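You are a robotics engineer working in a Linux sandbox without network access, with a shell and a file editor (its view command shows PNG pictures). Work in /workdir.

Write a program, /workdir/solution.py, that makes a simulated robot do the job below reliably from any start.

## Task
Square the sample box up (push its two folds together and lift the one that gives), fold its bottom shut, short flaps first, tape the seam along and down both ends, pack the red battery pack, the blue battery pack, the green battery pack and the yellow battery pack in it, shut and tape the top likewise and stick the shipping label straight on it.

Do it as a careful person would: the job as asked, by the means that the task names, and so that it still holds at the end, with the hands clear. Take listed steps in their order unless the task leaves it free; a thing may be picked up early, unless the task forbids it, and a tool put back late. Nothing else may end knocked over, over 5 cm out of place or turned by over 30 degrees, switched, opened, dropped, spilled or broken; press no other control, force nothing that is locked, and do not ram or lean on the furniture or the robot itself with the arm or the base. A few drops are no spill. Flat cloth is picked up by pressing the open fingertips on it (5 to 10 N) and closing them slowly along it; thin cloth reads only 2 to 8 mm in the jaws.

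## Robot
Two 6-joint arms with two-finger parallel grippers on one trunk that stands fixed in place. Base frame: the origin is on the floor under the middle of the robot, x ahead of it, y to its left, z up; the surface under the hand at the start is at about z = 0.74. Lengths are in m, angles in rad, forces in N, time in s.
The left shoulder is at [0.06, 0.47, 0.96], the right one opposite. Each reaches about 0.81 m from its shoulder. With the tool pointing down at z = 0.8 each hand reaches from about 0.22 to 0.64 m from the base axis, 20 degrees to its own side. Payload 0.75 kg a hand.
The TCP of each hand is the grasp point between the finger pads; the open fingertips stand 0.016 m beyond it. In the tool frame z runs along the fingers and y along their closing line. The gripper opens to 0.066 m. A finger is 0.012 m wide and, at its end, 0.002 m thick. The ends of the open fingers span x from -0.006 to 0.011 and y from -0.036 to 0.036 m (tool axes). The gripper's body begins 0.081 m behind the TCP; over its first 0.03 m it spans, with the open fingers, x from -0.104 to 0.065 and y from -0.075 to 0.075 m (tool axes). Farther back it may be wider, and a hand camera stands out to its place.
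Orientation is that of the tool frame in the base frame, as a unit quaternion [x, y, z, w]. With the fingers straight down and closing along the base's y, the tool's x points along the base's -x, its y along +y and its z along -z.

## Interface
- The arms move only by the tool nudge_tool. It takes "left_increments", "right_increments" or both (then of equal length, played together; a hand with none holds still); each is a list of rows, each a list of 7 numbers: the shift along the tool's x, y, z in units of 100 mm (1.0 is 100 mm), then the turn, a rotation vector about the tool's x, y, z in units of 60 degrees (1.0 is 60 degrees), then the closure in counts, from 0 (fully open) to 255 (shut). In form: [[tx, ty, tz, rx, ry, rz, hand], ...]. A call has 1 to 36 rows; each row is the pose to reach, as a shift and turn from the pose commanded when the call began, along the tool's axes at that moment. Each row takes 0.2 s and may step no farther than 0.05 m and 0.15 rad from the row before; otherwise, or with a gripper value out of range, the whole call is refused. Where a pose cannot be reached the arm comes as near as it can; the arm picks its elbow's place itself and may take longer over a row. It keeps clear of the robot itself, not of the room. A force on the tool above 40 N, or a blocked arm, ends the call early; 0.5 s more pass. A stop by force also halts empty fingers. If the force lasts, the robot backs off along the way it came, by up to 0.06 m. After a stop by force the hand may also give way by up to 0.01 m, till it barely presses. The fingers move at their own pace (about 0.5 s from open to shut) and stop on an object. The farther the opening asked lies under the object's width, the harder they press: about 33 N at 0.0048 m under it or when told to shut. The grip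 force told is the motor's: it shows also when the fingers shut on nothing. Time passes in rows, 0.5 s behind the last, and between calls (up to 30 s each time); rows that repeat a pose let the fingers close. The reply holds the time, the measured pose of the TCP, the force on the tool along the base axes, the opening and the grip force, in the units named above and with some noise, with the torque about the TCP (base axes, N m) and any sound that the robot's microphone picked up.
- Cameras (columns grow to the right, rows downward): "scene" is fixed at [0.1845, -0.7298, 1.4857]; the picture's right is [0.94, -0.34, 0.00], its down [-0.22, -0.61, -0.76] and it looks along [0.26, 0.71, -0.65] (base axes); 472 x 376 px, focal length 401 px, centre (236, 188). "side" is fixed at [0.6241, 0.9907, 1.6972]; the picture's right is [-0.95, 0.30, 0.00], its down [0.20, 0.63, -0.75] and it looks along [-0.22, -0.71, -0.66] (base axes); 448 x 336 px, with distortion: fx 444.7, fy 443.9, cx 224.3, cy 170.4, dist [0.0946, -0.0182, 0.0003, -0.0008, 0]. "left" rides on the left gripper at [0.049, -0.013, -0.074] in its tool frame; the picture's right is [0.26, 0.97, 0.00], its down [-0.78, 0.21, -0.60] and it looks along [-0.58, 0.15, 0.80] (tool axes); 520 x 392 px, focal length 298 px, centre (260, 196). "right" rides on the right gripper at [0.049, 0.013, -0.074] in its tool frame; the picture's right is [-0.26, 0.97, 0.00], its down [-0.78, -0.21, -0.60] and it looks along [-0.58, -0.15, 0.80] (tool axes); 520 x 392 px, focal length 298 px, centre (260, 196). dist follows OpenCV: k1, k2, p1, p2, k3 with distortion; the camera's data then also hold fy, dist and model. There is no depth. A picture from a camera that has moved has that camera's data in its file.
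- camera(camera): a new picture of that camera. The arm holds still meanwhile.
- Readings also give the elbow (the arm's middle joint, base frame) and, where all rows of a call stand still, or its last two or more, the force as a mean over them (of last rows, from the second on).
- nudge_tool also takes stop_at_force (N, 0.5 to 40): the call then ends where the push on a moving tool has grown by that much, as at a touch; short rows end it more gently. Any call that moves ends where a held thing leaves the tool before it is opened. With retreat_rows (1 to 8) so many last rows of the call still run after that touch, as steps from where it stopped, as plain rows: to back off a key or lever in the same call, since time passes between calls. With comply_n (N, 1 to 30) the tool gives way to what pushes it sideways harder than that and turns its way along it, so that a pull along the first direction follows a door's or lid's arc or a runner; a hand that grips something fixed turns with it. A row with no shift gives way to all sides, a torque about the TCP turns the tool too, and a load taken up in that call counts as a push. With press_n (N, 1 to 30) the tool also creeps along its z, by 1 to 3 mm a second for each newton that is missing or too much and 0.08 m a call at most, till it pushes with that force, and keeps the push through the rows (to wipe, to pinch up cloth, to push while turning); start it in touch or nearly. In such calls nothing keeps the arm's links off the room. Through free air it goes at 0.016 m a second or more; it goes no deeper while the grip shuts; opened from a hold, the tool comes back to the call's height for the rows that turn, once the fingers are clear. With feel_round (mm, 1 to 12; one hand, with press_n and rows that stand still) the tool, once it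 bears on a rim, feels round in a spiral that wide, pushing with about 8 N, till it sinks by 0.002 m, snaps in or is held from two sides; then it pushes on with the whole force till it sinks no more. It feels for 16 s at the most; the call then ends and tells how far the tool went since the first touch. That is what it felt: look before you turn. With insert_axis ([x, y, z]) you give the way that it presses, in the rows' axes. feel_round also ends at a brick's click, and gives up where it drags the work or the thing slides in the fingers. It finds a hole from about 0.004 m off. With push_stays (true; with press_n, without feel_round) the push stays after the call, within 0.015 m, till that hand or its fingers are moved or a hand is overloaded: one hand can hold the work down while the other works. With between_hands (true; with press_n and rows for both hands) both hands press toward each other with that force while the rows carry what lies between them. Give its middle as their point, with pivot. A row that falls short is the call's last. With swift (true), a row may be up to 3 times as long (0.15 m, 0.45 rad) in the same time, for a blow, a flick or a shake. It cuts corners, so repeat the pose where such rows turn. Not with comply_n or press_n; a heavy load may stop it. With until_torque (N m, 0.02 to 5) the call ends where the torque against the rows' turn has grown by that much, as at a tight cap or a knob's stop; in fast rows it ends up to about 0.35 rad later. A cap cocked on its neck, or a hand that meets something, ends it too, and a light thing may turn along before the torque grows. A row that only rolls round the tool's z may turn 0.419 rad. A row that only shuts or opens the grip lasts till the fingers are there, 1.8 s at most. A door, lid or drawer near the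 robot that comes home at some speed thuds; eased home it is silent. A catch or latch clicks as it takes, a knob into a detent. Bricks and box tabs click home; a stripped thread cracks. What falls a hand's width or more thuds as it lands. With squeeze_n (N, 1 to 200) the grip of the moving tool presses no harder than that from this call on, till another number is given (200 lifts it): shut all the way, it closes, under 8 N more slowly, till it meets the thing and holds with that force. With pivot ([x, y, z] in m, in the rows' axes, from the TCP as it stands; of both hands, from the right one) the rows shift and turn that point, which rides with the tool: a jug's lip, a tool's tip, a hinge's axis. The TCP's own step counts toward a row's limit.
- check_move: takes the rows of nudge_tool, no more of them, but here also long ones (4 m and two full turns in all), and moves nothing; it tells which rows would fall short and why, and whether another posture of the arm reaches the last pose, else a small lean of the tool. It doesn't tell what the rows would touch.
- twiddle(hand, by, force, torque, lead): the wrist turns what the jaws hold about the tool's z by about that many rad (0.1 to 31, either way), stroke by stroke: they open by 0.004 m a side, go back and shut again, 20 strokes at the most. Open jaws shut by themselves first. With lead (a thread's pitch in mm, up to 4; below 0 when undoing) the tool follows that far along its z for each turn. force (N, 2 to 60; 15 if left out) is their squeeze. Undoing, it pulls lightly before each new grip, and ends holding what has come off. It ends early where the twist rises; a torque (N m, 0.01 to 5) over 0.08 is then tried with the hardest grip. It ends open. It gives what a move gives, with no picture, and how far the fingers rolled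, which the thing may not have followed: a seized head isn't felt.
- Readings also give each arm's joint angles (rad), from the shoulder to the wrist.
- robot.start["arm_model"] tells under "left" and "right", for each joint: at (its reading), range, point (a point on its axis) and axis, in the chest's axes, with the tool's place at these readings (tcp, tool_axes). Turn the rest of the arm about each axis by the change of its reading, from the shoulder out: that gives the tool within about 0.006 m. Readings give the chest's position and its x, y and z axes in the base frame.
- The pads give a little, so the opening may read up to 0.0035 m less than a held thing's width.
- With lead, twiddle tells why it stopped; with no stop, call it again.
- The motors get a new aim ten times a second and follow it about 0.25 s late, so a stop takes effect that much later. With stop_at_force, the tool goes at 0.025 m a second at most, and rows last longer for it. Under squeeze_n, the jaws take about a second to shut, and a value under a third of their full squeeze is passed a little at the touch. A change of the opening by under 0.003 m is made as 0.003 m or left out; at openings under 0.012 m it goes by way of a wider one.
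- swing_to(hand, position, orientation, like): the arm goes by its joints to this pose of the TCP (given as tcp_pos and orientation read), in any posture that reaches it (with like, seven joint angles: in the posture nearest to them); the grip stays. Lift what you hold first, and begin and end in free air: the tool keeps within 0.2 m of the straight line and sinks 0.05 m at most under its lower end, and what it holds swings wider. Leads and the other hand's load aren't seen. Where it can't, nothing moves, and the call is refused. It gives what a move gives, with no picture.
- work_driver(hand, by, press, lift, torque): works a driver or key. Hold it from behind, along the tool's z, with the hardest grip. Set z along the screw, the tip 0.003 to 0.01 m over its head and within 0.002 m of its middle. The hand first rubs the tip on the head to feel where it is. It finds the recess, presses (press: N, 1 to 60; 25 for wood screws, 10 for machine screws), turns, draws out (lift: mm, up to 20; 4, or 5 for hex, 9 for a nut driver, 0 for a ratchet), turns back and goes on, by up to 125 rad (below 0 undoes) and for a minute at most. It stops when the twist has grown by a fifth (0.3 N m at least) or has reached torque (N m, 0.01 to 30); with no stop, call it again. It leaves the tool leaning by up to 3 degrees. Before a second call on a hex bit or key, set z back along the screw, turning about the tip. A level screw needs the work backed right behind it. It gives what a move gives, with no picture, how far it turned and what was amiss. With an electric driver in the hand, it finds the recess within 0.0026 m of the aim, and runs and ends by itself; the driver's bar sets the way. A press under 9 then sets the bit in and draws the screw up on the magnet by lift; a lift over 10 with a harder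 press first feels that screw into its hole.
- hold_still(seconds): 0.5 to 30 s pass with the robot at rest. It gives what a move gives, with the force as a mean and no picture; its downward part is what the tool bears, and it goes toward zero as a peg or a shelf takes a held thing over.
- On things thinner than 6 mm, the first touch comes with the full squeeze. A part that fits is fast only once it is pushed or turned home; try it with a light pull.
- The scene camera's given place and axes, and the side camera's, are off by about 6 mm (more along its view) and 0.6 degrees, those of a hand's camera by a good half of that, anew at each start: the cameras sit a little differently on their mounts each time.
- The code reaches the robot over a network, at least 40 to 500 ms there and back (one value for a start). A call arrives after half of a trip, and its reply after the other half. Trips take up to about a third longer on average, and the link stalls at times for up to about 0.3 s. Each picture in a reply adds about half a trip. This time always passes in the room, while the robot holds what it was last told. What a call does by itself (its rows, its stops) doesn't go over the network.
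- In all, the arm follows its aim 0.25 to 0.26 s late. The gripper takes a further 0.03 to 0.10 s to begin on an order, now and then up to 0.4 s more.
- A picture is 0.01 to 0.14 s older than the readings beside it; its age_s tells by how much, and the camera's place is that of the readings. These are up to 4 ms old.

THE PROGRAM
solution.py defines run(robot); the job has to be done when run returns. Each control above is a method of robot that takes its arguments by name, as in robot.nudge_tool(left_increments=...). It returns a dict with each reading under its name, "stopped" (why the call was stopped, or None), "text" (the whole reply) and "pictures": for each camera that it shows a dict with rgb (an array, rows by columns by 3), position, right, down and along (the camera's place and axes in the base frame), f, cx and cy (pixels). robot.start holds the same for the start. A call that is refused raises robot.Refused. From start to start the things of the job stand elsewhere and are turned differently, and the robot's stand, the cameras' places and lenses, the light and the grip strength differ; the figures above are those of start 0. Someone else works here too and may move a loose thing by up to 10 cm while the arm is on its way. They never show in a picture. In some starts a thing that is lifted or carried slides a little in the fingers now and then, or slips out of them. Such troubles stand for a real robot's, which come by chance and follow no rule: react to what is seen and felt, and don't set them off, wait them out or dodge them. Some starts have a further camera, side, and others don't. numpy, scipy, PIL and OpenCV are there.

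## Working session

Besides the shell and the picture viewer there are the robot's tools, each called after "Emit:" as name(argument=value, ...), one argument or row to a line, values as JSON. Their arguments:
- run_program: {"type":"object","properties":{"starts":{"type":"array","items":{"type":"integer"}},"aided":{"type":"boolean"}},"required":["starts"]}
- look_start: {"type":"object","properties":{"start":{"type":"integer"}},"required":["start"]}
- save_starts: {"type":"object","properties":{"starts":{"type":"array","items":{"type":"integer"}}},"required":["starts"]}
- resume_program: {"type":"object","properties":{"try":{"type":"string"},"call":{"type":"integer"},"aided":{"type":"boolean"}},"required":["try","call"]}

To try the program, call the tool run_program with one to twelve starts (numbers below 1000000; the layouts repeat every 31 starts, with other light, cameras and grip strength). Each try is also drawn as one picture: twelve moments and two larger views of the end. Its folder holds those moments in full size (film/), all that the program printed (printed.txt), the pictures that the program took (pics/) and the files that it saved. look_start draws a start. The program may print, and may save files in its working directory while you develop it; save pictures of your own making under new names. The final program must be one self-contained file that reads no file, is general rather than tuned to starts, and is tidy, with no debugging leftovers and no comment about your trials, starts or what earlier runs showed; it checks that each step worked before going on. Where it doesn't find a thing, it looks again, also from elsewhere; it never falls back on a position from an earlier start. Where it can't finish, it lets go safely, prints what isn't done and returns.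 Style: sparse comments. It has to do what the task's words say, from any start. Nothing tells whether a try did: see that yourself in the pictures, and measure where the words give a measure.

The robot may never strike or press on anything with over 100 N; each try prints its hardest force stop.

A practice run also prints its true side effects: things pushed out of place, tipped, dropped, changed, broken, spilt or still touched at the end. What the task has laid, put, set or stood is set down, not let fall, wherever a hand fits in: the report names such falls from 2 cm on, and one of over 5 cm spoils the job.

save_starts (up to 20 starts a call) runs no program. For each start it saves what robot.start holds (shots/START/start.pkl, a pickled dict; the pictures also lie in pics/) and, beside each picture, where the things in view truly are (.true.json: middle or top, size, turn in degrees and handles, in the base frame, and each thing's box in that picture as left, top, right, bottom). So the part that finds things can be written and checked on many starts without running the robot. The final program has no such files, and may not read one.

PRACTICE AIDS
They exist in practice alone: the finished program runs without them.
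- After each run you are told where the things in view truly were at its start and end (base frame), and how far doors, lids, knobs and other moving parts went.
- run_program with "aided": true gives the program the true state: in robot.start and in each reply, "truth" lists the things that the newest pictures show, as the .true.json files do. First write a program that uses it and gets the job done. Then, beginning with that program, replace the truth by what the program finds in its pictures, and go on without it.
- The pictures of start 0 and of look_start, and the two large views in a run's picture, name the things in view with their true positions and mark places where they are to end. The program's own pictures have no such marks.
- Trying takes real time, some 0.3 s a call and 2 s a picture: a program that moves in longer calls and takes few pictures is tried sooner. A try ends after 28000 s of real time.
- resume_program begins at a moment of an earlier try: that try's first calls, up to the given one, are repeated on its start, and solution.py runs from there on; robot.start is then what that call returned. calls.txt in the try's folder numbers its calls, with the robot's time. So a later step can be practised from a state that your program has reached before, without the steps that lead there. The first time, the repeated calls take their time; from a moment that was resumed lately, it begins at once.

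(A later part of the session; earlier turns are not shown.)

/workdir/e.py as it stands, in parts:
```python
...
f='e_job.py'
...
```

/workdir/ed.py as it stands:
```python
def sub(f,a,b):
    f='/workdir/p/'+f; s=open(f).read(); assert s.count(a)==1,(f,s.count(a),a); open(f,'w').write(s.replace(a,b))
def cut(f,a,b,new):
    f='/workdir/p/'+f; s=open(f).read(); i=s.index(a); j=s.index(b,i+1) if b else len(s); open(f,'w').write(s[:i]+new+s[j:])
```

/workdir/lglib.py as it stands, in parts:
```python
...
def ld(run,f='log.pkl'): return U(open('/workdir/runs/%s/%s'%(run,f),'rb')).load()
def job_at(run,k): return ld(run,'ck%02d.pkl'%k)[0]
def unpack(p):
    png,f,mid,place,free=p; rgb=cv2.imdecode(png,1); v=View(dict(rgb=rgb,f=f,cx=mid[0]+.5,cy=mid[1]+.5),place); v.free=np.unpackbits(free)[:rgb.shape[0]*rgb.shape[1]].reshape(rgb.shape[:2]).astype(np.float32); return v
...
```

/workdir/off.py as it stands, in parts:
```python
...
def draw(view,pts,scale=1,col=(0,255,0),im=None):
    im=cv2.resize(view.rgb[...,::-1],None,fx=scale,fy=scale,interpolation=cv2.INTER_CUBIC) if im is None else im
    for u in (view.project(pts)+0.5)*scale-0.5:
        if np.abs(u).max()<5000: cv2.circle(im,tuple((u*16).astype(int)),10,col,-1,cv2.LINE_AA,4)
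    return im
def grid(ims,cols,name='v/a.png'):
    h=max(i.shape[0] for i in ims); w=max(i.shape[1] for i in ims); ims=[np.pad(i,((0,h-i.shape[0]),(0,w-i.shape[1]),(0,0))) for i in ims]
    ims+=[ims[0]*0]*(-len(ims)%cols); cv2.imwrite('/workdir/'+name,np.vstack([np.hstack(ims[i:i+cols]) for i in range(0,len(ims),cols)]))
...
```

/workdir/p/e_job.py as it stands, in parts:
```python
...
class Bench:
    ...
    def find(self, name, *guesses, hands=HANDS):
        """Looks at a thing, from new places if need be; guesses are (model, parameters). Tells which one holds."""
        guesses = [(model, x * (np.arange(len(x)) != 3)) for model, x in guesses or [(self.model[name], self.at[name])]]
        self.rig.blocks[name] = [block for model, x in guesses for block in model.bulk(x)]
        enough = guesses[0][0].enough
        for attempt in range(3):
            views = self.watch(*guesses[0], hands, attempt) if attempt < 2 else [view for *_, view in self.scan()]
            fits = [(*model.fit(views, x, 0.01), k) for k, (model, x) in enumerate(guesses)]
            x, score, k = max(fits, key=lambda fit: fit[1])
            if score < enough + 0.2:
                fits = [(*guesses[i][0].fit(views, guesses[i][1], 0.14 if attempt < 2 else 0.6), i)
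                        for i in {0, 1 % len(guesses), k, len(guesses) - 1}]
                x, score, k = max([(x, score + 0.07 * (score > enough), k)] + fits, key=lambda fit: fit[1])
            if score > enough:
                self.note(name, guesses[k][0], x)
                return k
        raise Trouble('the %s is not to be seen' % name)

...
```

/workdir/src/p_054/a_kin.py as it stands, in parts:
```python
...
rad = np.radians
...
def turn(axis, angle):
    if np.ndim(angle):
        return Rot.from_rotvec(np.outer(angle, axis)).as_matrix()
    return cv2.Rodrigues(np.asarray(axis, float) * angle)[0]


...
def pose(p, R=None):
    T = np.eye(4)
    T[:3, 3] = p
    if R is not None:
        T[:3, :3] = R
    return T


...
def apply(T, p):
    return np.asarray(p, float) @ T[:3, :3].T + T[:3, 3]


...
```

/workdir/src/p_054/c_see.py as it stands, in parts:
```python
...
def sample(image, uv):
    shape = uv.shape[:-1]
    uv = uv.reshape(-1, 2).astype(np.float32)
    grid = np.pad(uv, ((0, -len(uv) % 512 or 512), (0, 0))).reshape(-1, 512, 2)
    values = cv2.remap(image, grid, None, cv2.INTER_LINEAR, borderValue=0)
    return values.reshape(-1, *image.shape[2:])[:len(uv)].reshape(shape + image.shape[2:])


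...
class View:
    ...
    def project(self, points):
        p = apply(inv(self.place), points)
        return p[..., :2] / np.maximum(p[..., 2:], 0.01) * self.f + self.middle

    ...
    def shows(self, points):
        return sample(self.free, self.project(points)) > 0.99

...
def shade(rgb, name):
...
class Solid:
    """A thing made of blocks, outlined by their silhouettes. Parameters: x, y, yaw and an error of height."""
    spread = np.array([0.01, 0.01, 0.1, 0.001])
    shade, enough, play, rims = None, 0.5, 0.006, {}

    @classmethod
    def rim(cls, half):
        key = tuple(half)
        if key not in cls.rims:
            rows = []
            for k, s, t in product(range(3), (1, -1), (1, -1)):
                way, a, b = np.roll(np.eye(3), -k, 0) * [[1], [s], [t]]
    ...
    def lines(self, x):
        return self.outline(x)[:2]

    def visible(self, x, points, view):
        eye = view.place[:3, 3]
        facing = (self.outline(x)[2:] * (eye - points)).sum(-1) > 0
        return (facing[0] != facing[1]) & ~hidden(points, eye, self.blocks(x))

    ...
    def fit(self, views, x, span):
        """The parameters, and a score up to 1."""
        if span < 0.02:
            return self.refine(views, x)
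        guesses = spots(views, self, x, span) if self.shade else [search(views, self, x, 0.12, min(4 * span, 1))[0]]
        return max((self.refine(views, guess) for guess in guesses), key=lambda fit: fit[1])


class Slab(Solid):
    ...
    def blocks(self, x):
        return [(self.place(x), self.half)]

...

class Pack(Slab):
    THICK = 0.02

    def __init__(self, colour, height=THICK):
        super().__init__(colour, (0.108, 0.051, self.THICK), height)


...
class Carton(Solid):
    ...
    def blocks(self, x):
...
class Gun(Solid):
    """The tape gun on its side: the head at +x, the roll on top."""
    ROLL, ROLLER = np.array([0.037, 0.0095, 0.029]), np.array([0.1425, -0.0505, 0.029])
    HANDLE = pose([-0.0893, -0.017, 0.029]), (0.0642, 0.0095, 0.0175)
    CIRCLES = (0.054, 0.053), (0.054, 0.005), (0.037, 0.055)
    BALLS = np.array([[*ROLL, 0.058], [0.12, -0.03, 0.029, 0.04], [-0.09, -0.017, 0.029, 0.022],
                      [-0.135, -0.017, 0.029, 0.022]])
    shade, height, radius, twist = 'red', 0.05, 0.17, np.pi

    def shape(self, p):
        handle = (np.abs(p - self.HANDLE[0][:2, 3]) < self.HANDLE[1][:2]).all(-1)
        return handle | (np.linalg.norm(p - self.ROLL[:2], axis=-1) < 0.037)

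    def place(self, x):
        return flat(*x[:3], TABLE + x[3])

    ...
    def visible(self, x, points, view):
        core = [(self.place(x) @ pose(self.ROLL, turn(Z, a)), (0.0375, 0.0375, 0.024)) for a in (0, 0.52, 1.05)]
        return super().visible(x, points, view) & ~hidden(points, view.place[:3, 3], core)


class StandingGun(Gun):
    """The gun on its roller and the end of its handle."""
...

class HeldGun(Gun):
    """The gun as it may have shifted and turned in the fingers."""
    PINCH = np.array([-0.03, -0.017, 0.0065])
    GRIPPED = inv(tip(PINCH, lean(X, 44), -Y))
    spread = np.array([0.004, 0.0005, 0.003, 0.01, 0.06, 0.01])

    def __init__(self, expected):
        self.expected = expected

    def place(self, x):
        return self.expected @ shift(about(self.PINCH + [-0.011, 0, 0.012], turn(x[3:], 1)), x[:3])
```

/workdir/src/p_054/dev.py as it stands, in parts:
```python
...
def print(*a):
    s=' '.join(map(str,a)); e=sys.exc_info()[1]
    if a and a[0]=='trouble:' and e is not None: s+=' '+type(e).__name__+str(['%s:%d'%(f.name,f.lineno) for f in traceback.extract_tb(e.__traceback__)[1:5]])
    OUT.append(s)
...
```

```bash
cd /workdir; cat p/a_kin.py; cat lglib.py; cat t55.py; cat t56.py
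```

```text
"""Erects a flat sample box, tapes its bottom, packs four battery packs, tapes its top and labels it."""
from contextlib import suppress
from itertools import combinations, product

import cv2
import numpy as np
from scipy.optimize import least_squares
from scipy.spatial.distance import cdist
from scipy.spatial.transform import Rotation as Rot

HANDS = ('left', 'right')
SIDE = {'left': 1, 'right': -1}
OTHER = {'left': 'right', 'right': 'left'}
TABLE = 0.74
OPEN, SHUT = 0, 255
X, Y, Z = np.eye(3)
TIP = np.array([0.003, 0, 0.016])
rad = np.radians


class Trouble(Exception):
    pass


class FellShort(Trouble):
    pass


# ---------------------------------------------------------------- geometry

def unit(v):
    v = np.asarray(v, float)
    return v / np.linalg.norm(v, axis=-1, keepdims=True)


def turn(axis, angle):
    if np.ndim(angle):
        return Rot.from_rotvec(np.outer(angle, axis)).as_matrix()
    return cv2.Rodrigues(np.asarray(axis, float) * angle)[0]


def rotvec(R):
    return Rot.from_matrix(R).as_rotvec()


def pose(p, R=None):
    T = np.eye(4)
    T[:3, 3] = p
    if R is not None:
        T[:3, :3] = R
    return T


def inv(T):
    return pose(-T[:3, :3].T @ T[:3, 3], T[:3, :3].T)


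def apply(T, p):
    return np.asarray(p, float) @ T[:3, :3].T + T[:3, 3]


def shift(T, v):
    return pose(T[:3, 3] + v, T[:3, :3])


def about(p, R):
    return pose(p - R @ p, R)


def frame(z, y):
    z = unit(z)
    y = unit(np.asarray(y, float) - z * np.dot(y, z))
    return np.column_stack([np.cross(y, z), y, z])


def tip(p, z, y, at=TIP):
    """The tool pose that puts the fingertips at p."""
    R = frame(z, y)
    return pose(np.asarray(p) - R @ at, R)


def lean(way, degrees):
    return unit(way) * np.sin(rad(degrees)) - Z * np.cos(rad(degrees))


def flat(x, y, yaw, z=TABLE):
    return pose([x, y, z], turn(Z, yaw))


def plan(T):
    return np.array([T[0, 3], T[1, 3], np.arctan2(T[1, 0], T[0, 0])])


def blend(A, B, t):
    w = rotvec(A[:3, :3].T @ B[:3, :3])
    return pose(A[:3, 3] * (1 - t) + B[:3, 3] * t, A[:3, :3] @ turn(w, t))


def gap(A, B):
    return np.array([np.linalg.norm(A[:3, 3] - B[:3, 3]), np.linalg.norm(rotvec(A[:3, :3].T @ B[:3, :3]))])


def wrap(a, period=2 * np.pi):
    return (a + period / 2) % period - period / 2


def outside(block, points):
    """Signed distance of points from a block, given as its pose and half sizes."""
    d = np.abs(apply(inv(block[0]), points)) - block[1]
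    return np.linalg.norm(np.maximum(d, 0), axis=-1) + np.minimum(d.max(-1), 0)


def camera_pose(picture):
    return pose(picture['position'], frame(picture['along'], picture['down']))


FLIP = pose([0, 0, 0], turn(Z, np.pi))


# ---------------------------------------------------------------- arms

class Arm:
    """Waist, shoulder, elbow and a spherical wrist, with joint offsets, base error and the camera's place."""
    UPPER, CRANK, FORE, HAND = 0.30594, 0.1974, 0.30, 0.1998
    LOW = np.array([-3.054, -1.815, 0.32, -3.054, -1.832, -3.054])
    HIGH = np.array([3.054, 1.2217, 3.106, 3.054, 2.199, 3.054])
    STIFFNESS = np.array([72.0, 330, 220, 60, 65, 15])
    SAG = np.array([0, 0.0235, 0.025, 0.094, 0.07, 0])
    DRAG = np.array([0.0045, 0.0018, 0.006, 0.003, 0.0025, 0.005])
    LOADED_DRAG = np.array([0, 0.015, 0.007, 0.02, 0, 0])
    FINGER = np.array([[0.003, 0.002, 0.009, 0.007], [0.003, 0.007, -0.016, 0.015], [0.003, 0.012, -0.046, 0.022]])
    BODY = np.array([[0, -0.055, -0.087, 0.023], [0, 0.055, -0.087, 0.023], [0, 0, -0.095, 0.035],
                     [0.046, 0, -0.092, 0.025], [-0.05, 0, -0.11, 0.024], [-0.083, 0, -0.115, 0.023],
                     [0, 0, -0.14, 0.04], [0, 0, -0.2, 0.045]])

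    def __init__(self, hand):
        self.sign = -SIDE[hand]
        self.base = np.array([0.06, 0.47 * SIDE[hand], 0.96])
        self.offsets, self.mount, self.eye = np.zeros(6), np.eye(4), np.eye(4)
        self.point, self.free = TIP, 1
        self.carry()

    def carry(self, balls=(), weight=0.0, centre=TIP):
        self.cargo, self.weight, self.centre = np.reshape(balls, (-1, 4)), weight, centre

    def frames(self, q):
        q, s = q.T, self.sign
        R1 = turn(Z, s * q[0])
        elbow = self.base + (R1 @ turn(Y, q[1] + self.CRANK))[..., 2] * self.UPPER
        R3 = R1 @ turn(Y, q[1] + q[2])
        R4 = R3 @ turn(Z, s * q[3])
        return elbow, elbow + R3[..., 2] * self.FORE, R1, R3, R4, R4 @ turn(Y, q[4]) @ turn(Z, s * q[5])

    def fk(self, q):
        _, wrist, *_, R = self.frames(q)
        return pose(wrist + R[:, 2] * self.HAND, R)

    def joints(self, q):
        elbow, wrist, R1, R3, R4, R6 = self.frames(q)
        s = self.sign
        return (np.array([self.base, self.base, elbow, wrist, wrist, wrist]),
                np.array([s * Z, R1[:, 1], R1[:, 1], s * R3[:, 2], R4[:, 1], s * R6[:, 2]]))

    def levers(self, q, point):
        """How a point on the tool moves with each joint."""
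        points, axes = self.joints(q)
        return np.cross(axes, apply(self.fk(q), point) - points)

    def ik(self, T):
        s = self.sign
        w = T[:3, 3] - T[:3, 2] * self.HAND - self.base
        d = np.linalg.norm(w)
        if not 0.05 < d < self.UPPER + self.FORE - 1e-4:
            return []
        a = np.arccos((d * d + self.UPPER ** 2 - self.FORE ** 2) / (2 * d * self.UPPER))
        b = np.arccos((d * d + self.FORE ** 2 - self.UPPER ** 2) / (2 * d * self.FORE))
        yaw, slope = np.arctan2(w[1], w[0]), np.arctan2(np.hypot(w[0], w[1]), w[2])
        shoulder = slope - a - self.CRANK
        M = (turn(Z, yaw) @ turn(Y, slope + b)).T @ T[:3, :3]
        bend = np.arccos(np.clip(M[2, 2], -1, 1))
        return [np.array([s * yaw, shoulder, slope + b - shoulder, s * np.arctan2(k * M[1, 2], k * M[0, 2]),
                          k * bend, s * np.arctan2(k * M[2, 1], -k * M[2, 0])]) for k in (1, -1)]

    @staticmethod
    def nearest(postures, near):
        found = [near + wrap(q - near) for q in postures]
        return min(found, key=lambda q: np.abs(q - near).sum(), default=None)

    def tool(self, q):
        return self.mount @ self.fk(q + self.offsets)

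    def postures(self, T):
        return [wrap(q - self.offsets) for q in self.ik(inv(self.mount) @ T)]

    def margin(self, q):
        return min((q - self.LOW).min(), (self.HIGH - q).min())

    def track(self, q, poses):
        """The postures that lead from q through the poses, or None."""
        out = []
        for T in poses:
            q = self.nearest(self.postures(T), q)
            if q is None or self.margin(q) < 0:
                return None
            out.append(q)
        return np.array(out)

    def moved(self, q, by):
        """The posture with the fingertips moved and the wrist's joints left as they are."""
        q = q.copy()
        goal = apply(self.tool(q), TIP) + by
        for _ in range(6):
            q[:3] += np.linalg.solve(self.levers(q + self.offsets, TIP)[:3].T, goal - apply(self.tool(q), TIP))
        return q

    def lead(self, q, heading, force):
        """How far the command must lie ahead of the soft joints, for weight, friction and a force to be exerted."""
        points, axes = self.joints(q)
        weight = self.levers(q, -0.11 * Z)[:, 2]
        for mass, k in ((0.6, 2), (0.4, 3)):
            weight[:k] += mass * np.cross(axes, points[k] - points)[:k, 2]
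        torque = self.levers(q, self.point) @ force + self.levers(q, self.centre)[:, 2] * self.weight
        return weight * self.SAG + heading * (self.DRAG + np.abs(weight) * self.LOADED_DRAG) + torque / self.STIFFNESS

    def balls(self, Q, width, fingers=True):
        """Centres and radii of balls that cover the arm and its load, for each posture."""
        elbow, wrist, *_, R = self.frames(np.atleast_2d(Q) + self.offsets)
        finger = self.FINGER + [0, width / 2, 0, 0]
        hand = np.vstack([finger, finger * [1, -1, 1, 1], self.cargo, self.BODY]) if fingers else self.BODY
        t = np.linspace(0, 0.8, 5)[:, None]
        centres = np.concatenate([wrist[:, None] + (hand[:, :3] + Z * self.HAND) @ R.transpose(0, 2, 1),
                                  elbow[:, None] + (wrist - elbow)[:, None] * t], 1)
        return apply(self.mount, centres), np.r_[hand[:, 3], np.full(5, 0.042)]

    def own_room(self, Q):
        """How far the load is from the arm's own shoulder and upper arm, for each posture."""
        elbow, wrist, *_, R = self.frames(np.atleast_2d(Q) + self.offsets)
        load = wrist[:, None] + (self.cargo[:, :3] + Z * self.HAND) @ R.transpose(0, 2, 1)
        limb = self.base + (elbow - self.base)[:, None] * np.linspace(-0.2, 1, 7)[:, None]
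        d = np.linalg.norm(load[:, :, None] - limb[:, None], axis=-1).min(-1) - self.cargo[:, 3] - 0.09
        return d.min(1, initial=1)
exec(open('off.py').read())
class U(pickle.Unpickler):
    def persistent_load(self,name): return globals()[name]
def ld(run,f='log.pkl'): return U(open('/workdir/runs/%s/%s'%(run,f),'rb')).load()
def job_at(run,k): return ld(run,'ck%02d.pkl'%k)[0]
def unpack(p):
    png,f,mid,place,free=p; rgb=cv2.imdecode(png,1); v=View(dict(rgb=rgb,f=f,cx=mid[0]+.5,cy=mid[1]+.5),place); v.free=np.unpackbits(free)[:rgb.shape[0]*rgb.shape[1]].reshape(rgb.shape[:2]).astype(np.float32); return v
def show(run,a,b,hands=HANDS,pt=TIP):
    L,F=ld(run); rig=job_at(run,int(sorted(glob.glob('runs/%s/ck*'%run))[-1][-6:-4])).rig
    for e in L:
        if a<=e['n']<=b and e['call']!='camera':
            rig.take(e['reply']); s='%d %s'%(e['n'],','.join(w for w in e['where'][:2]))
            for h in hands:
                if h+'_increments' in e['args']:
                    A=rig.arm[h].tool(e['goal'][h]); N=rig.now(h); p=apply(N,pt)
                    s+=' | %s at %s miss %s rot %s push %s F %s w %.1f'%(h[0],(p*1000).round().astype(int),((p-apply(A,pt))*1000).round().astype(int),np.degrees(rotvec(N[:3,:3]@A[:3,:3].T)).round().astype(int),e['push'][h].round().astype(int),rig.force(h).round().astype(int),rig.width[h]*1000)
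            if '|' in s: print(s.replace('  ',' ').replace('  ',' ').replace('[ ','['),e['reply']['stopped'] or '',' '.join('%s %.0f'%(t['name'][11:],t['now']) for t in e['reply'].get('truth') or [] if t['name'] in WATCH))
WATCH=['sample box right wall']
def overlay(f,xs,scale=1.5,model=None):
    ims=[]
    for p in f['views'][-1][:4]:
        v=unpack(p); im=None; m=model or f['guesses'][f['k'] if isinstance(f['k'],int) else 0][0]
        for x,c in zip(xs,((0,255,0),(255,0,255),(0,255,255))):
            P,_=m.lines(x); im=draw(v,P[m.visible(x,P,v)],scale,c,im)
        ims.append(im)
    return ims
def getf(run,n): return [f for f in ld(run)[1] if f['n']==n][-1]
def tru(f): return np.where(np.isnan(f['true']),f['x'],f['true'])
exec(open('lglib.py').read())
f=getf('054_start17',410); print([t for t in f['T'] if t['name']=='red tape gun'][-1]); print([(type(m).__name__,x.round(3)) for m,x in f['guesses']])
ims=[unpack(p).rgb[...,::-1].copy() for V in f['views'] for p in V]+[cv2.imread('runs/054_start17/s09.png')]
grid(ims,2)
exec(open('lglib.py').read())
for run in sys.argv[1:]:
    L,F=ld(run); rig=job_at(run,1).rig; arm=rig.arm['right']; prev=None
    for e in L:
        w=' '.join(e['where'])
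        if 'right_increments' in e['args'] and 'lay_strip' in w and (('sweep' in w and 'take_gun' not in w and 'park' not in w)) :
            rig.take(prev['reply']); q0=rig.q['right']; rig.take(e['reply']); q1=rig.q['right']
            print(run[4:],e['n'],e['where'][1:3],len(e['args']['right_increments']),q0.round(2),q1.round(2),(arm.tool(q1)@HeldGun.GRIPPED)[:3,3].round(2))
        if 'right_tcp_pos' in e['reply']: prev=e
```

```bash
cd /workdir; cat > t58.py <<'EOF'
exec(open('lglib.py').read())
ims=[]
for run in ('054_start17','055_start17'):
    L,F=ld(run); f=[f for f in F if f['name']=='gun'][-1]
    print(run,f['n'],[len(V) for V in f['views']],f.keys())
    ims+=[unpack(V[0]).rgb[...,::-1].copy() for V in f['views'][:2]]
    print([{k:v for k,v in t.items() if k!='n'} for t in f['T'] if t['name']=='red tape gun'][-1])
grid(ims,2)
EOF
python3 t58.py | cut -c1-400; cat off.py; sed -n 1,167p p/dev.py | cut -c1-220
```

```text
054_start17 584 [1, 1] dict_keys(['n', 'name', 'guesses', 'views', 'k', 'x', 'true', 'T'])
{'name': 'red tape gun', 'centre': [0.659, -0.206, 0.774], 'size': [0.307, 0.125, 0.058], 'yaw': 91.0, 'tilt': 9, 'foot_top_z': [0.733, 0.815], 'handles': [[0.677, -0.299, 0.77]]}
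055_start17 538 [1, 1] dict_keys(['n', 'name', 'guesses', 'views', 'k', 'x', 'true', 'T'])
{'name': 'red tape gun', 'centre': [0.416, -0.247, 0.775], 'size': [0.307, 0.125, 0.058], 'yaw': 34.0, 'tilt': 13, 'foot_top_z': [0.727, 0.822], 'handles': [[0.348, -0.314, 0.775]]}
import pickle,sys,glob,time,os
for f in sorted(glob.glob('/workdir/p/[a-h]_*.py')): exec(compile(open(f).read(),f,'exec'))
np.set_printoptions(suppress=True,linewidth=200,precision=4)
def load(run): return pickle.load(open('/workdir/runs/%s/log.pkl'%run,'rb'))
def campose(p):
    u,_,vt=np.linalg.svd(np.column_stack([p['right'],p['down'],p['along']])); return pose(p['position'],u@vt)
def tcp(r,h): return pose(r[h+'_tcp_pos'],Rot.from_quat(r[h+'_orientation']).as_matrix())
def draw(view,pts,scale=1,col=(0,255,0),im=None):
    im=cv2.resize(view.rgb[...,::-1],None,fx=scale,fy=scale,interpolation=cv2.INTER_CUBIC) if im is None else im
    for u in (view.project(pts)+0.5)*scale-0.5:
        if np.abs(u).max()<5000: cv2.circle(im,tuple((u*16).astype(int)),10,col,-1,cv2.LINE_AA,4)
    return im
def grid(ims,cols,name='v/a.png'):
    h=max(i.shape[0] for i in ims); w=max(i.shape[1] for i in ims); ims=[np.pad(i,((0,h-i.shape[0]),(0,w-i.shape[1]),(0,0))) for i in ims]
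    ims+=[ims[0]*0]*(-len(ims)%cols); cv2.imwrite('/workdir/'+name,np.vstack([np.hstack(ims[i:i+cols]) for i in range(0,len(ims),cols)]))
def survey(run):
    st,L=load(run); arms={h:Arm(h) for h in HANDS}
    for h in HANDS: arms[h].eye=inv(tcp(st,h))@campose(st['pictures'][h])
    shots=[(e['args']['camera'],e['q'][e['args']['camera']],View(e['reply']['pictures'][e['args']['camera']],None)) for e in L if e['call']=='camera' and e['args']['camera'] in HANDS][:22]
    Q=[arms[h].nearest(arms[h].ik(campose(e['reply']['pictures'][h])@inv(arms[h].eye)),e['q'][h]) for e in L if e['call']=='camera' for h in [e['args']['camera']] if h in HANDS][:22]
    if os.environ.get('V'): print([np.abs(np.degrees(a-s[1])).max().round(2) for a,s in zip(Q,shots)],[e['reply']['pictures'][e['args']['camera']]['age_s'] for e in L if e['call']=='camera'][:8],L[4]['reply']['pictures'] if 0 else '')
    shots=[(h,q,v) for (h,_,v),q in zip(shots,Q)]
    T={}
    for e in L:
        if e['call']=='camera':
            for t in e['reply'].get('truth') or []: T[(t['name'],*np.round(t.get('centre',t.get('top')),2)[:2])]=t
    return arms,shots,list(T.values())


# ================= dev harness
import glob, pickle, time, traceback, copy, io, sys
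np.set_printoptions(suppress=True, linewidth=200, precision=4)
LOG = []; FINDS = []; CFG = dict(resume=None, stop=99, fix=True, snaps=True, strict=True)
import builtins
OUT=[]
def print(*a):
    s=' '.join(map(str,a)); e=sys.exc_info()[1]
    if a and a[0]=='trouble:' and e is not None: s+=' '+type(e).__name__+str(['%s:%d'%(f.name,f.lineno) for f in traceback.extract_tb(e.__traceback__)[1:5]])
    OUT.append(s)
class Spy:
    def __init__(self, robot):
        self.r = robot; self.start = robot.start; self.Refused = robot.Refused; self.n = 0; self.truth = []; self.rig=None; self.gauge=np.eye(4)
    def __getattr__(self, name):
        if name.startswith('__'): raise AttributeError(name)
        def call(**k):
            r = getattr(self.r, name)(**k); self.n += 1
            if name=='camera' and r.get('truth'): self.truth += [dict(t,n=self.n) for t in r['truth']]
            g=self.rig; f=sys._getframe(1); where=[]
            while f and f.f_code.co_name not in ('main','attempt'): where.append('%s:%d'%(f.f_code.co_name,f.f_lineno)); f=f.f_back
            LOG.append(dict(n=self.n, call=name, args=k, where=where[::-1], reply={a:b for a,b in r.items() if a not in('text','pictures')}, **({} if g is None else dict(goal={h:g.goal[h].copy() for h in HANDS}, push=dic
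            if name!='camera':
                extra=[l for l in r['text'].split('\n') if 'out of reach' in l or not l.startswith(('time','left','right','chest','stops so far','heard: rip'))]
                if extra: print('   [%d]'%self.n, where[::-1][:2], ' | '.join(extra)[:200])
            return r
        return call
def true_state(T, name, model, x, gauge):
    """parameters from the truth, in the calibrated frame"""
    x=np.array(x,float); P=lambda p: apply(gauge,p); dy=plan(gauge)[2]
    if name!='box':
        tn={'gun':'red tape gun','label':'shipping label'}.get(name,'battery pack'); c=[t for t in T if t['name']==tn]
        if not c: return None
        n=max(t['n'] for t in c) if tn!='battery pack' else 0
        t=min([t for t in c if t['n']>=n],key=lambda t:np.linalg.norm(P(t['centre'])-model.place(x)[:3,3])); x[:2]=P(t['centre'])[:2]
        yaw=rad(t['yaw']+(90 if name=='label' else 0))+dy; x[2]+=wrap(yaw-x[2],2*np.pi if name=='gun' else np.pi)
        x[3]=t['centre'][2]-TABLE-(0.029 if name=='gun' else model.height-model.half[2]); return x
    D={t['name'][11:]:t for t in T if t['name'].startswith('sample box')}
    def pts(x,flip):
        Bk=model.blocks(x); out={}
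        for k,n in enumerate(np.array(['back','front','right','left'])[flip[0]]):
            W,half=Bk[3*k]; out['' if n=='front' else n+' wall']=('centre',W[:3,3],None)
            for j,(e,en) in enumerate(zip((1,-1),flip[1])): out['%s %s flap'%(n,en)]=('pivot',apply(W,[0,0,e*half[2]]),5+k if j==0 else None)
        return out
    best=None
    for flip in product(([0,1,2,3],[1,0,3,2],[1,0,2,3],[0,1,3,2]),(['bottom','top'],['top','bottom'])):
        ks=[k for k in pts(x,flip) if k in D]
        if len(ks)<3: return None
        def res(p):
            o=pts(np.r_[p,x[5:]],flip); return np.r_[np.concatenate([o[k][1]-P(D[k][o[k][0]]) for k in ks]),(p-x[:5])*[0,0,1e-3,0,1e-3]]
        r=least_squares(res,x[:5],max_nfev=8)
        if abs(r.x[2]-x[2])<0.8 and (best is None or r.cost<best[0].cost): best=r,flip,ks
    if best is None: return None
    r,flip,ks=best; x[:5]=r.x; o=pts(x,flip)
    for k in range(5,9): x[k]=np.nan
    for k in ks:
        if o[k][2]: x[o[k][2]]=rad(D[k]['now'])
    if np.abs(r.fun).max()>0.004: print('      truth fits badly %.3f'%np.abs(r.fun).max())
    return x
def packv(views): return [(cv2.imencode('.png',v.rgb)[1],v.f,v.middle,v.place,np.packbits(v.free>0.5)) for v in views]
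def fmt(x): return ' '.join('%.1f'%v for v in np.r_[x[:2]*1000,np.degrees(x[2]),x[3]*1000,np.degrees(x[4:])])
_find=Bench.find
def find(self,name,*guesses,hands=HANDS):
    spy=self.rig.robot; n0=spy.n; gs=guesses or [(self.model[name],self.at[name])]; seen=[]
    def watch(*a):
        v=Bench.watch(self,*a); seen.append(v); return v
    self.watch=watch; k=None
    try: k=_find(self,name,*guesses,hands=hands)
    finally:
        del self.watch
        T=[t for t in spy.truth if t['n']>n0]; model,x=(self.model[name],self.at[name]) if k is not None else gs[0]
        tx=true_state(T,name,model,x,spy.gauge) if T else None
        FINDS.append(dict(n=spy.n,name=name,guesses=gs,views=[packv(v) for v in seen],k=k,x=x,true=tx,T=T))
        sc=snap(seen[-1],model,x,model.spread,(2,))[1] if seen else 0
        print('  [%d] %s k=%s looks=%d share %.2f at %s'%(spy.n,name,k,len(seen),sc,fmt(x)), '' if tx is None else '| err '+fmt(x-tx))
    if CFG['fix'] and tx is not None:
        tx=np.where(np.isnan(tx),x,tx); e=np.abs(x-tx)
        if name=='box' and tx[5]>1.4: e[7:]=0
        if e[:2].max()>0.005 or e[2]>0.04 or (e[4:]>0.15).any(): print('      FIXED'); self.note(name,model,tx)
    return k
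Bench.find=find
_unmoved=Bench.unmoved
def unmoved(self,name,h):
    rig=self.rig; shoot=rig.shoot; got=[]
    rig.shoot=lambda h: got.append(shoot(h)) or got[-1]
    try: ok=_unmoved(self,name,h)
    finally: del rig.shoot
    m,b=self.model[name],self.at[name]; x,sh=snap([got[0][0]],m,b,m.spread*0.3,(12,8,5,3,3))
    FINDS.append(dict(n=rig.robot.n,name=name,guesses=[(m,b)],views=[packv([got[0][0]])],k='near',x=x,true=None))
    print('  [%d] near %s %s share %.2f moved %s'%(rig.robot.n,name,ok,sh,fmt((x-b)[:4])))
    return ok
Bench.unmoved=unmoved
_measure=Job.measure_gun
def measure_gun(self):
    rig=self.rig; shoot=rig.shoot; got=[]; H=self.gun; n0=rig.robot.n
    rig.shoot=lambda h: got.append(shoot(h)) or got[-1]
    try: _measure(self)
    finally: del rig.shoot
    D=inv(H)@self.gun; s='  [%d] in hand: roller %s turn %s'%(rig.robot.n,((apply(D,Gun.ROLLER)-Gun.ROLLER)*1000).round(1),np.degrees(rotvec(D[:3,:3])).round(1))
    if rig.robot.truth:
        rig.robot.camera(camera='side' if 'side' in CFG['cams'] else 'scene')
        for t in [t for t in rig.robot.truth if t['n']>n0 and t['name']=='red tape gun'][-1:]:
            G=inv(rig.now('right')@self.gun)@rig.robot.gauge; s+=' true: centre %s handle %s'%(((apply(G,t['centre'])-[0,0,0.029])*1000).round(),((apply(G,t['handles'][0])-[-0.094,-0.0175,0.029])*1000).round())
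    FINDS.append(dict(n=rig.robot.n,name='held',H=H,H2=self.gun,views=[packv([got[0][0]])],k='held')); print(s)
Job.measure_gun=measure_gun
_scan=Bench.scan
def scan(self):
    shots=_scan(self); self.rig.robot.shots=shots; return shots
Bench.scan=scan
_look=Rig.look
def look(self,h,*a,**k):
    v=_look(self,h,*a,**k); who=sys._getframe(1).f_code.co_name
    if who in('taped','in_box'): FINDS.append(dict(n=self.robot.n,name=who,views=[packv([v])],k=who,at=copy.deepcopy(sys._getframe(1).f_locals['self'].bench.at)))
    return v
Rig.look=look
def after_survey(job,spy):
    b=job.bench; P=[];Q=[]
    for name in PACKS+('gun','label'):
        tx=true_state(spy.truth,name,b.model[name],b.at[name],np.eye(4))
        if tx is not None and np.linalg.norm((tx-b.at[name])[:2])<0.02: P.append(tx[:2]); Q.append(b.at[name][:2])
    if P:
        P=np.c_[P,np.full(len(P),TABLE)]; Q=np.c_[Q,np.full(len(Q),TABLE)]
        r=least_squares(lambda p:(apply(flat(*p,0),P)-Q).ravel(),np.zeros(3),loss='soft_l1',f_scale=0.001); spy.gauge=flat(*r.x,0); print('  gauge',((apply(spy.gauge,[.4,0,0])-[.4,0,0])*1000).round(1),'%.2f'%np.degrees(r
    V=[v for *_,v in spy.shots]
    for name in b.at:
        m=b.model[name]; tx=true_state(spy.truth,name,m,b.at[name],spy.gauge) if spy.truth else None
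        print('  %s share %.2f at %s'%(name,snap(V,m,b.at[name],m.spread,(2,))[1],fmt(b.at[name][:4])),'' if tx is None else '| err '+fmt((b.at[name]-tx)[:4]))
    pickle.dump(([(h,q) for h,q,_ in spy.shots],packv(V),job.rig.lens,spy.truth,spy.gauge),open('survey.pkl','wb'))
def checkpoint(job,spy,k):
    job.rig.robot=None; last=job.rig.last; job.rig.last={a:b for a,b in last.items() if a!='pictures'}
    class P(pickle.Pickler):
        def persistent_id(self,o): return o.__name__ if isinstance(o,type) and globals().get(o.__name__) is o and o.__module__==Job.__module__ else None
    P(open('ck%02d.pkl'%k,'wb')).dump((job,spy.n,spy.gauge,CFG['cams'])); job.rig.robot=spy
    return P
class U(pickle.Unpickler):
    def persistent_load(self,name): return globals()[name]
class PP(pickle.Pickler):
    def persistent_id(self,o): return o.__name__ if isinstance(o,type) and globals().get(o.__name__) is o and o.__module__==Job.__module__ else None
def main(robot):
    spy=Spy(robot); first=0
    if robot.start['time']>1:
        cks=[(f,U(open(f,'rb')).load()) for r in CFG['resume'] for f in glob.glob('/workdir/runs/%s*/ck*.pkl'%r)]
        f,ck=min(cks,key=lambda c:1e-4*abs(c[1][0].rig.last['time']-robot.start['time'])+sum(np.abs(np.array(c[1][0].rig.last[h+'_tcp_pos'])-robot.start[h+'_tcp_pos']).sum()*10+np.abs(np.array(c[1][0].rig.last[h+'_joint 
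        job,spy.n,spy.gauge,CFG['cams']=ck; job.rig.robot=spy; print('resumed',f,job.rig.last['time'],robot.start['time'])
        exec(CFG.get('do',''),globals(),locals())
    else: job=Job(spy); CFG['cams']=list(robot.start['pictures'])
    spy.rig=job.rig
    for k,(text,action,*args) in list(enumerate(job.steps()))[first:CFG['stop']]:
        print('== %d %s [%d] t=%.0f'%(k,text,spy.n,job.rig.last['time'])); checkpoint(job,spy,k)
        try: action(*args) if CFG['strict'] else job.attempt(action,*args)
        except Trouble:
            if action!=job.stow_gun: raise
            print('trouble: NOT STOWED')
        finally:
            if CFG['snaps'] and k:
                c='side' if 'side' in CFG['cams'] else 'scene'; cv2.imwrite('s%02d.png'%k,spy.camera(camera=c)['pictures'][c]['rgb'][...,::-1])
        if k==0: after_survey(job,spy)
    checkpoint(job,spy,k+1)
    job.recover()
    print('DONE t=%.0f'%job.rig.last['time'])
def run(robot):
    try: main(robot)
    except BaseException as e: print('FAILED',repr(e),[(f.name,f.lineno) for f in traceback.extract_tb(e.__traceback__)[2:]])
    finally:
        PP(open('log.pkl','wb')).dump((LOG,FINDS)); open('out.txt','w').write('\n'.join(OUT)+'\n')
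        builtins.print([s for s in OUT if s.startswith('==')][-1:],*[s[:200] for s in OUT if s.startswith(('trouble','FAILED','DONE'))][-4:],sep='\n')
```

View /workdir/v/a.png

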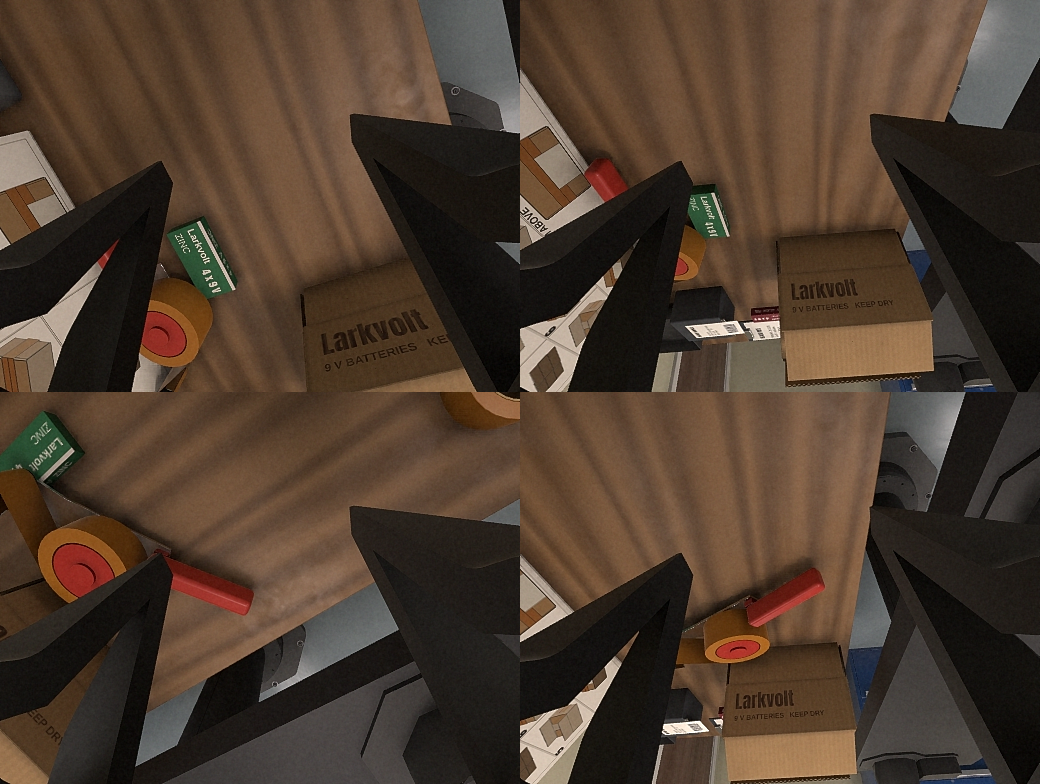

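```bash
cd /workdir; cat > e.py <<'EOF'
from ed import *
sub('p/c_see.py','''class HeldGun(Gun):''','''class LeaningGun(Gun):
    """The gun with an end or a side on something else. Further parameters: its roll and its pitch."""
    FEET = np.array([[-0.153, -0.017, 0.0115], [0.037, 0.06, 0], [-0.01, -0.03, 0], [0.15, -0.06, 0]])
    spread = np.array([0.01, 0.01, 0.1, 0.004, 0.1, 0.1])

    def place(self, x):
        R = turn([*x[4:], 0], 1)
        return super().place(x) @ pose(-Z * (self.FEET @ R[2]).min(), R)

    def likeness(self, views, x):
        return 0.93 * (np.hypot(*x[4:]) > rad(4))

    def refine(self, views, x):
        tilts = (0.2, 0), (-0.2, 0), (0, 0.2), (0, -0.2)
        return max((Gun.refine(self, views, np.r_[x[:4], tilt]) for tilt in tilts), key=lambda fit: fit[1])


class HeldGun(Gun):''')
EOF
python3 e.py; cat > t58.py <<'EOF'
exec(open('lglib.py').read())
ims=[]
def scanviews(run,n0,n1):
    L,F=ld(run); rig=(job_at(run,1) if glob.glob('runs/%s/ck01*'%run) else job_at('054_start17',1)).rig; out=[]
    pics=sorted(glob.glob('runs/%s/pics/*.png'%run)); print(len(pics),pics[-3:])
    return out
for run in ('054_start17','055_start17'):
    L,F=ld(run); f=[f for f in F if f['name']=='gun'][-1]
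    t=[t for t in f['T'] if t['name']=='red tape gun'][-1]; print(run,t['centre'],t['yaw'],t['tilt'])
    x0=f['guesses'][0][1]
    for V in f['views']+[f['views'][0]+f['views'][1]]:
        V=[unpack(p) for p in V]
        for m,x in ((Gun(),x0),(StandingGun(),x0),(LeaningGun(),np.r_[x0,0,0])):
            t0=time.time(); y,s=m.fit(V,x,0.3); print(len(V),type(m).__name__,y[:2].round(3),np.degrees(y[2]).round(),y[3].round(3),np.degrees(y[4:]).round(),'%.2f'%s,'%.1fs'%(time.time()-t0))
        P,_=m.lines(y); ims.append(draw(V[0],P[m.visible(y,P,V[0])]))
    scanviews(run,0,0)
grid(ims,3)
EOF
python3 t58.py | cut -c1-200
```

```text
054_start17 [0.659, -0.206, 0.774] 91.0 9Traceback (most recent call last):
  File "/workdir/e.py", line 2, in <module>
    sub('p/c_see.py','''class HeldGun(Gun):''','''class LeaningGun(Gun):
    ~~~^^^^^^^^^^^^^^^^^^^^^^^^^^^^^^^^^^^^^^^^^^^^^^^^^^^^^^^^^^^^^^^^^
        """The gun with an end or a side on something else. Further parameters: its roll and its pitch."""
        ^^^^^^^^^^^^^^^^^^^^^^^^^^^^^^^^^^^^^^^^^^^^^^^^^^^^^^^^^^^^^^^^^^^^^^^^^^^^^^^^^^^^^^^^^^^^^^^^^^
    ...<14 lines>...
    
    
    class HeldGun(Gun):''')
    ^^^^^^^^^^^^^^^^^^^^^^^
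  File "/workdir/ed.py", line 2, in sub
    f='/workdir/p/'+f; s=open(f).read(); assert s.count(a)==1,(f,s.count(a),a); open(f,'w').write(s.replace(a,b))
                         ~~~~^^^
FileNotFoundError: [Errno 2] No such file or directory: '/workdir/p/p/c_see.py'
Traceback (most recent call last):
  File "/workdir/t58.py", line 13, in <module>
    for m,x in ((Gun(),x0),(StandingGun(),x0),(LeaningGun(),np.r_[x0,0,0])):
                                               ^^^^^^^^^^
NameError: name 'LeaningGun' is not defined. Did you mean: 'StandingGun'?
```

```bash
cd /workdir; sed -i "s#'p/c_see.py'#'c_see.py'#" e.py; python3 e.py; python3 t58.py | cut -c1-200
```

```text
054_start17 [0.659, -0.206, 0.774] 91.0 9
1 Gun [ 0.661 -0.197] 87.0 -0.0 [] 0.58 1.5s
1 StandingGun [ 0.639 -0.207] -115.0 -0.0 [] 0.35 1.4s
1 LeaningGun [ 0.658 -0.197] 92.0 -0.002 [ 6. -2.] 0.88 3.1s
1 Gun [ 0.655 -0.38 ] 95.0 -0.0 [] 0.26 1.5s
1 StandingGun [ 0.717 -0.283] 73.0 0.0 [] 0.27 1.4s
1 LeaningGun [ 0.67  -0.387] 88.0 -0.0 [ 0. 11.] 0.32 3.1s
2 Gun [ 0.642 -0.123] -87.0 0.0 [] 0.39 1.8s
2 StandingGun [ 0.64  -0.201] -115.0 -0.0 [] 0.37 1.5s
2 LeaningGun [ 0.635 -0.125] -89.0 -0.0 [-6.  1.] 0.62 3.7s
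148 ['runs/054_start17/pics/633_right.png', 'runs/054_start17/pics/636_right.png', 'runs/054_start17/pics/643_side.png']
055_start17 [0.416, -0.247, 0.775] 34.0 13
1 Gun [ 0.42  -0.243] 40.0 -0.0 [] 0.44 1.4s
1 StandingGun [ 0.289 -0.345] -142.0 -0.0 [] 0.29 1.1s
1 LeaningGun [ 0.42  -0.245] 34.0 -0.006 [-10.  -3.] 0.89 2.2s
1 Gun [ 0.417 -0.236] 35.0 0.0 [] 0.55 1.0s
1 StandingGun [ 0.414 -0.25 ] 32.0 -0.0 [] 0.42 0.9s
1 LeaningGun [ 0.42  -0.251] 36.0 -0.003 [-11.  -1.] 0.78 2.2s
2 Gun [ 0.42  -0.243] 41.0 -0.0 [] 0.42 1.3s
2 StandingGun [ 0.416 -0.247] 38.0 0.0 [] 0.31 1.3s
2 LeaningGun [ 0.42  -0.246] 34.0 -0.006 [-10.  -3.] 0.76 3.0s
48 ['runs/055_start17/pics/583_right.png', 'runs/055_start17/pics/586_right.png', 'runs/055_start17/pics/589_right.png']
```

```bash
cd /workdir; cat > e.py <<'EOF'
from ed import *
sub('c_see.py','''    shade, enough, play, rims = None, 0.5, 0.006, {}''','''    shade, enough, play, stray, rims = None, 0.5, 0.006, 0.14, {}''')
sub('c_see.py','''    def likeness(self, views, x):
        return 1.0

    def refine''','''    def likeness(self, views, x):
        """Whether the top of the first block shows enough of the shade."""
        if self.shade in (None, 'card'):
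            return 1.0
        T, half = self.blocks(x)[0]
        points = apply(T, np.array(list(product(*[np.linspace(-0.9, 0.9, 9)] * 2, [1]))) * half)
        shown = np.concatenate([sample(shade(v.rgb, self.shade).astype(np.float32), v.project(points))[v.shows(points)]
                                for v in views])
        return min(1.0, shown.sum() / max(len(shown), 20) / 0.45)

    def refine''')
cut('c_see.py','''
    def likeness(self, views, x):
        """Whether the top shows enough of the shade."""''','''

class Pack(Slab):''','')
sub('c_see.py','''    shade, height, radius, twist = 'red', 0.05, 0.17, np.pi''','''    shade, height, radius, twist, stray = 'red', 0.05, 0.17, np.pi, 0.3''')
sub('c_see.py','''        return 0.93 * (np.hypot(*x[4:]) > rad(4))''','''        return 0.93 * super().likeness(views, x) * (np.hypot(*x[4:]) > rad(4))''')
sub('e_job.py','''        enough = guesses[0][0].enough
''','''        enough, stray = guesses[0][0].enough, guesses[0][0].stray
''')
sub('e_job.py','''0.14 if attempt < 2 else 0.6''','''stray if attempt < 2 else 0.6''')
EOF
python3 e.py; cat ed.py; grep -n -A8 "^class Slab" p/c_see.py | head -5; sed -n '/^class Slab/,/^class PackOnEdge/p' p/c_see.py
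cat > t59.py <<'EOF'
exec(open('lglib.py').read())
for run in sorted(glob.glob('runs/054_*')):
    L,F=ld(run[5:])
    for f in F:
        if f['name']!='gun': continue
        V=[unpack(p) for p in f['views'][-1]]; x=f['guesses'][0][1][:4]*[1,1,1,0]
        if f['k']=='near': print(run[9:],f['n'],'near like %.2f'%Gun().likeness(V,f['x'])); continue
        print(run[9:],f['n'],' '.join('%.2f'%m.fit(V,y,0.01)[1] for m,y in ((Gun(),x),(StandingGun(),x),(LeaningGun(),np.r_[x,0,0]))))
EOF
python3 t59.py | paste - - - - | cut -c1-200
```

```text
def sub(f,a,b):
    f='/workdir/p/'+f; s=open(f).read(); assert s.count(a)==1,(f,s.count(a),a); open(f,'w').write(s.replace(a,b))
def cut(f,a,b,new):
    f='/workdir/p/'+f; s=open(f).read(); i=s.index(a); j=s.index(b,i+1) if b else len(s); open(f,'w').write(s[:i]+new+s[j:])
250:class Slab(Solid):
251-    """A level block of one shade whose top is at the given height."""
252-    twist = np.pi / 2
253-
254-    def __init__(self, shade, size, height):
class Slab(Solid):
    """A level block of one shade whose top is at the given height."""
    twist = np.pi / 2

    def __init__(self, shade, size, height):
        self.shade, self.half, self.height = shade, np.array(size) / 2, height
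        self.radius = np.linalg.norm(self.half)

    def shape(self, p):
        return (np.abs(p) < self.half[:2]).all(-1)

    def place(self, x):
        return flat(*x[:3], TABLE + self.height - self.half[2] + x[3])

    def blocks(self, x):
        return [(self.place(x), self.half)]


class Pack(Slab):
    THICK = 0.02

    def __init__(self, colour, height=THICK):
        super().__init__(colour, (0.108, 0.051, self.THICK), height)


class PackOnEdge(Slab):
start13 335 0.91 0.31 0.76	start13 342 near like 1.00	start13 423 0.89 0.34 0.00	start13 694 0.82 0.33 0.79
start13 700 near like 1.00	start13 782 0.88 0.35 0.00	start17 306 0.79 0.34 0.81	start17 315 near like 1.00
start17 410 0.00 0.00 0.00	start17 497 0.00 0.00 0.00	start17 584 0.00 0.00 0.00	start18 380 0.78 0.29 0.82
start18 388 near like 1.00	start18 472 0.86 0.28 0.59	start18 745 0.90 0.31 0.82	start18 751 near like 1.00
start18 831 0.86 0.27 0.40	start24 338 0.87 0.28 0.80	start24 348 near like 1.00	start24 431 0.83 0.00 0.36
start24 695 0.81 0.28 0.79	start24 704 near like 1.00	start24 785 0.88 0.03 0.45	start29 447 0.86 0.24 0.81
start29 453 near like 1.00	start29 532 0.85 0.01 0.35	start29 800 0.87 0.14 0.84	start29 807 near like 1.00
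start29 888 0.92 0.00 0.22	start38 393 0.91 0.32 0.78	start38 402 near like 1.00	start38 484 0.89 0.11 0.29
start38 767 0.93 0.31 0.78	start38 773 near like 1.00	start38 853 0.83 0.35 0.38	start41 534 0.95 0.33 0.00
start41 541 near like 1.00	start41 622 0.87 0.26 0.28	start41 892 0.87 0.33 0.79	start41 902 near like 1.00
start41 1000 0.89 0.10 0.00	start41 1010 near like 1.00	start41 1108 0.89 0.31 0.00	start41 1118 near like 1.00
start41 1216 0.88 0.09 0.00	start41 1226 near like 1.00	start43 376 0.93 0.33 0.76	start43 385 near like 1.00
start43 468 0.89 0.18 0.32	start43 758 0.89 0.29 0.80	start43 765 near like 1.00	start43 846 0.90 0.31 0.00
start54 353 0.91 0.33 0.00	start54 361 near like 1.00	start54 443 0.83 0.03 0.30	start54 726 0.82 0.29 0.74
start54 732 near like 1.00	start54 811 0.03 0.00 0.11	start54 900 0.00 0.00 0.00	start54 913 0.93 0.31 0.51
```

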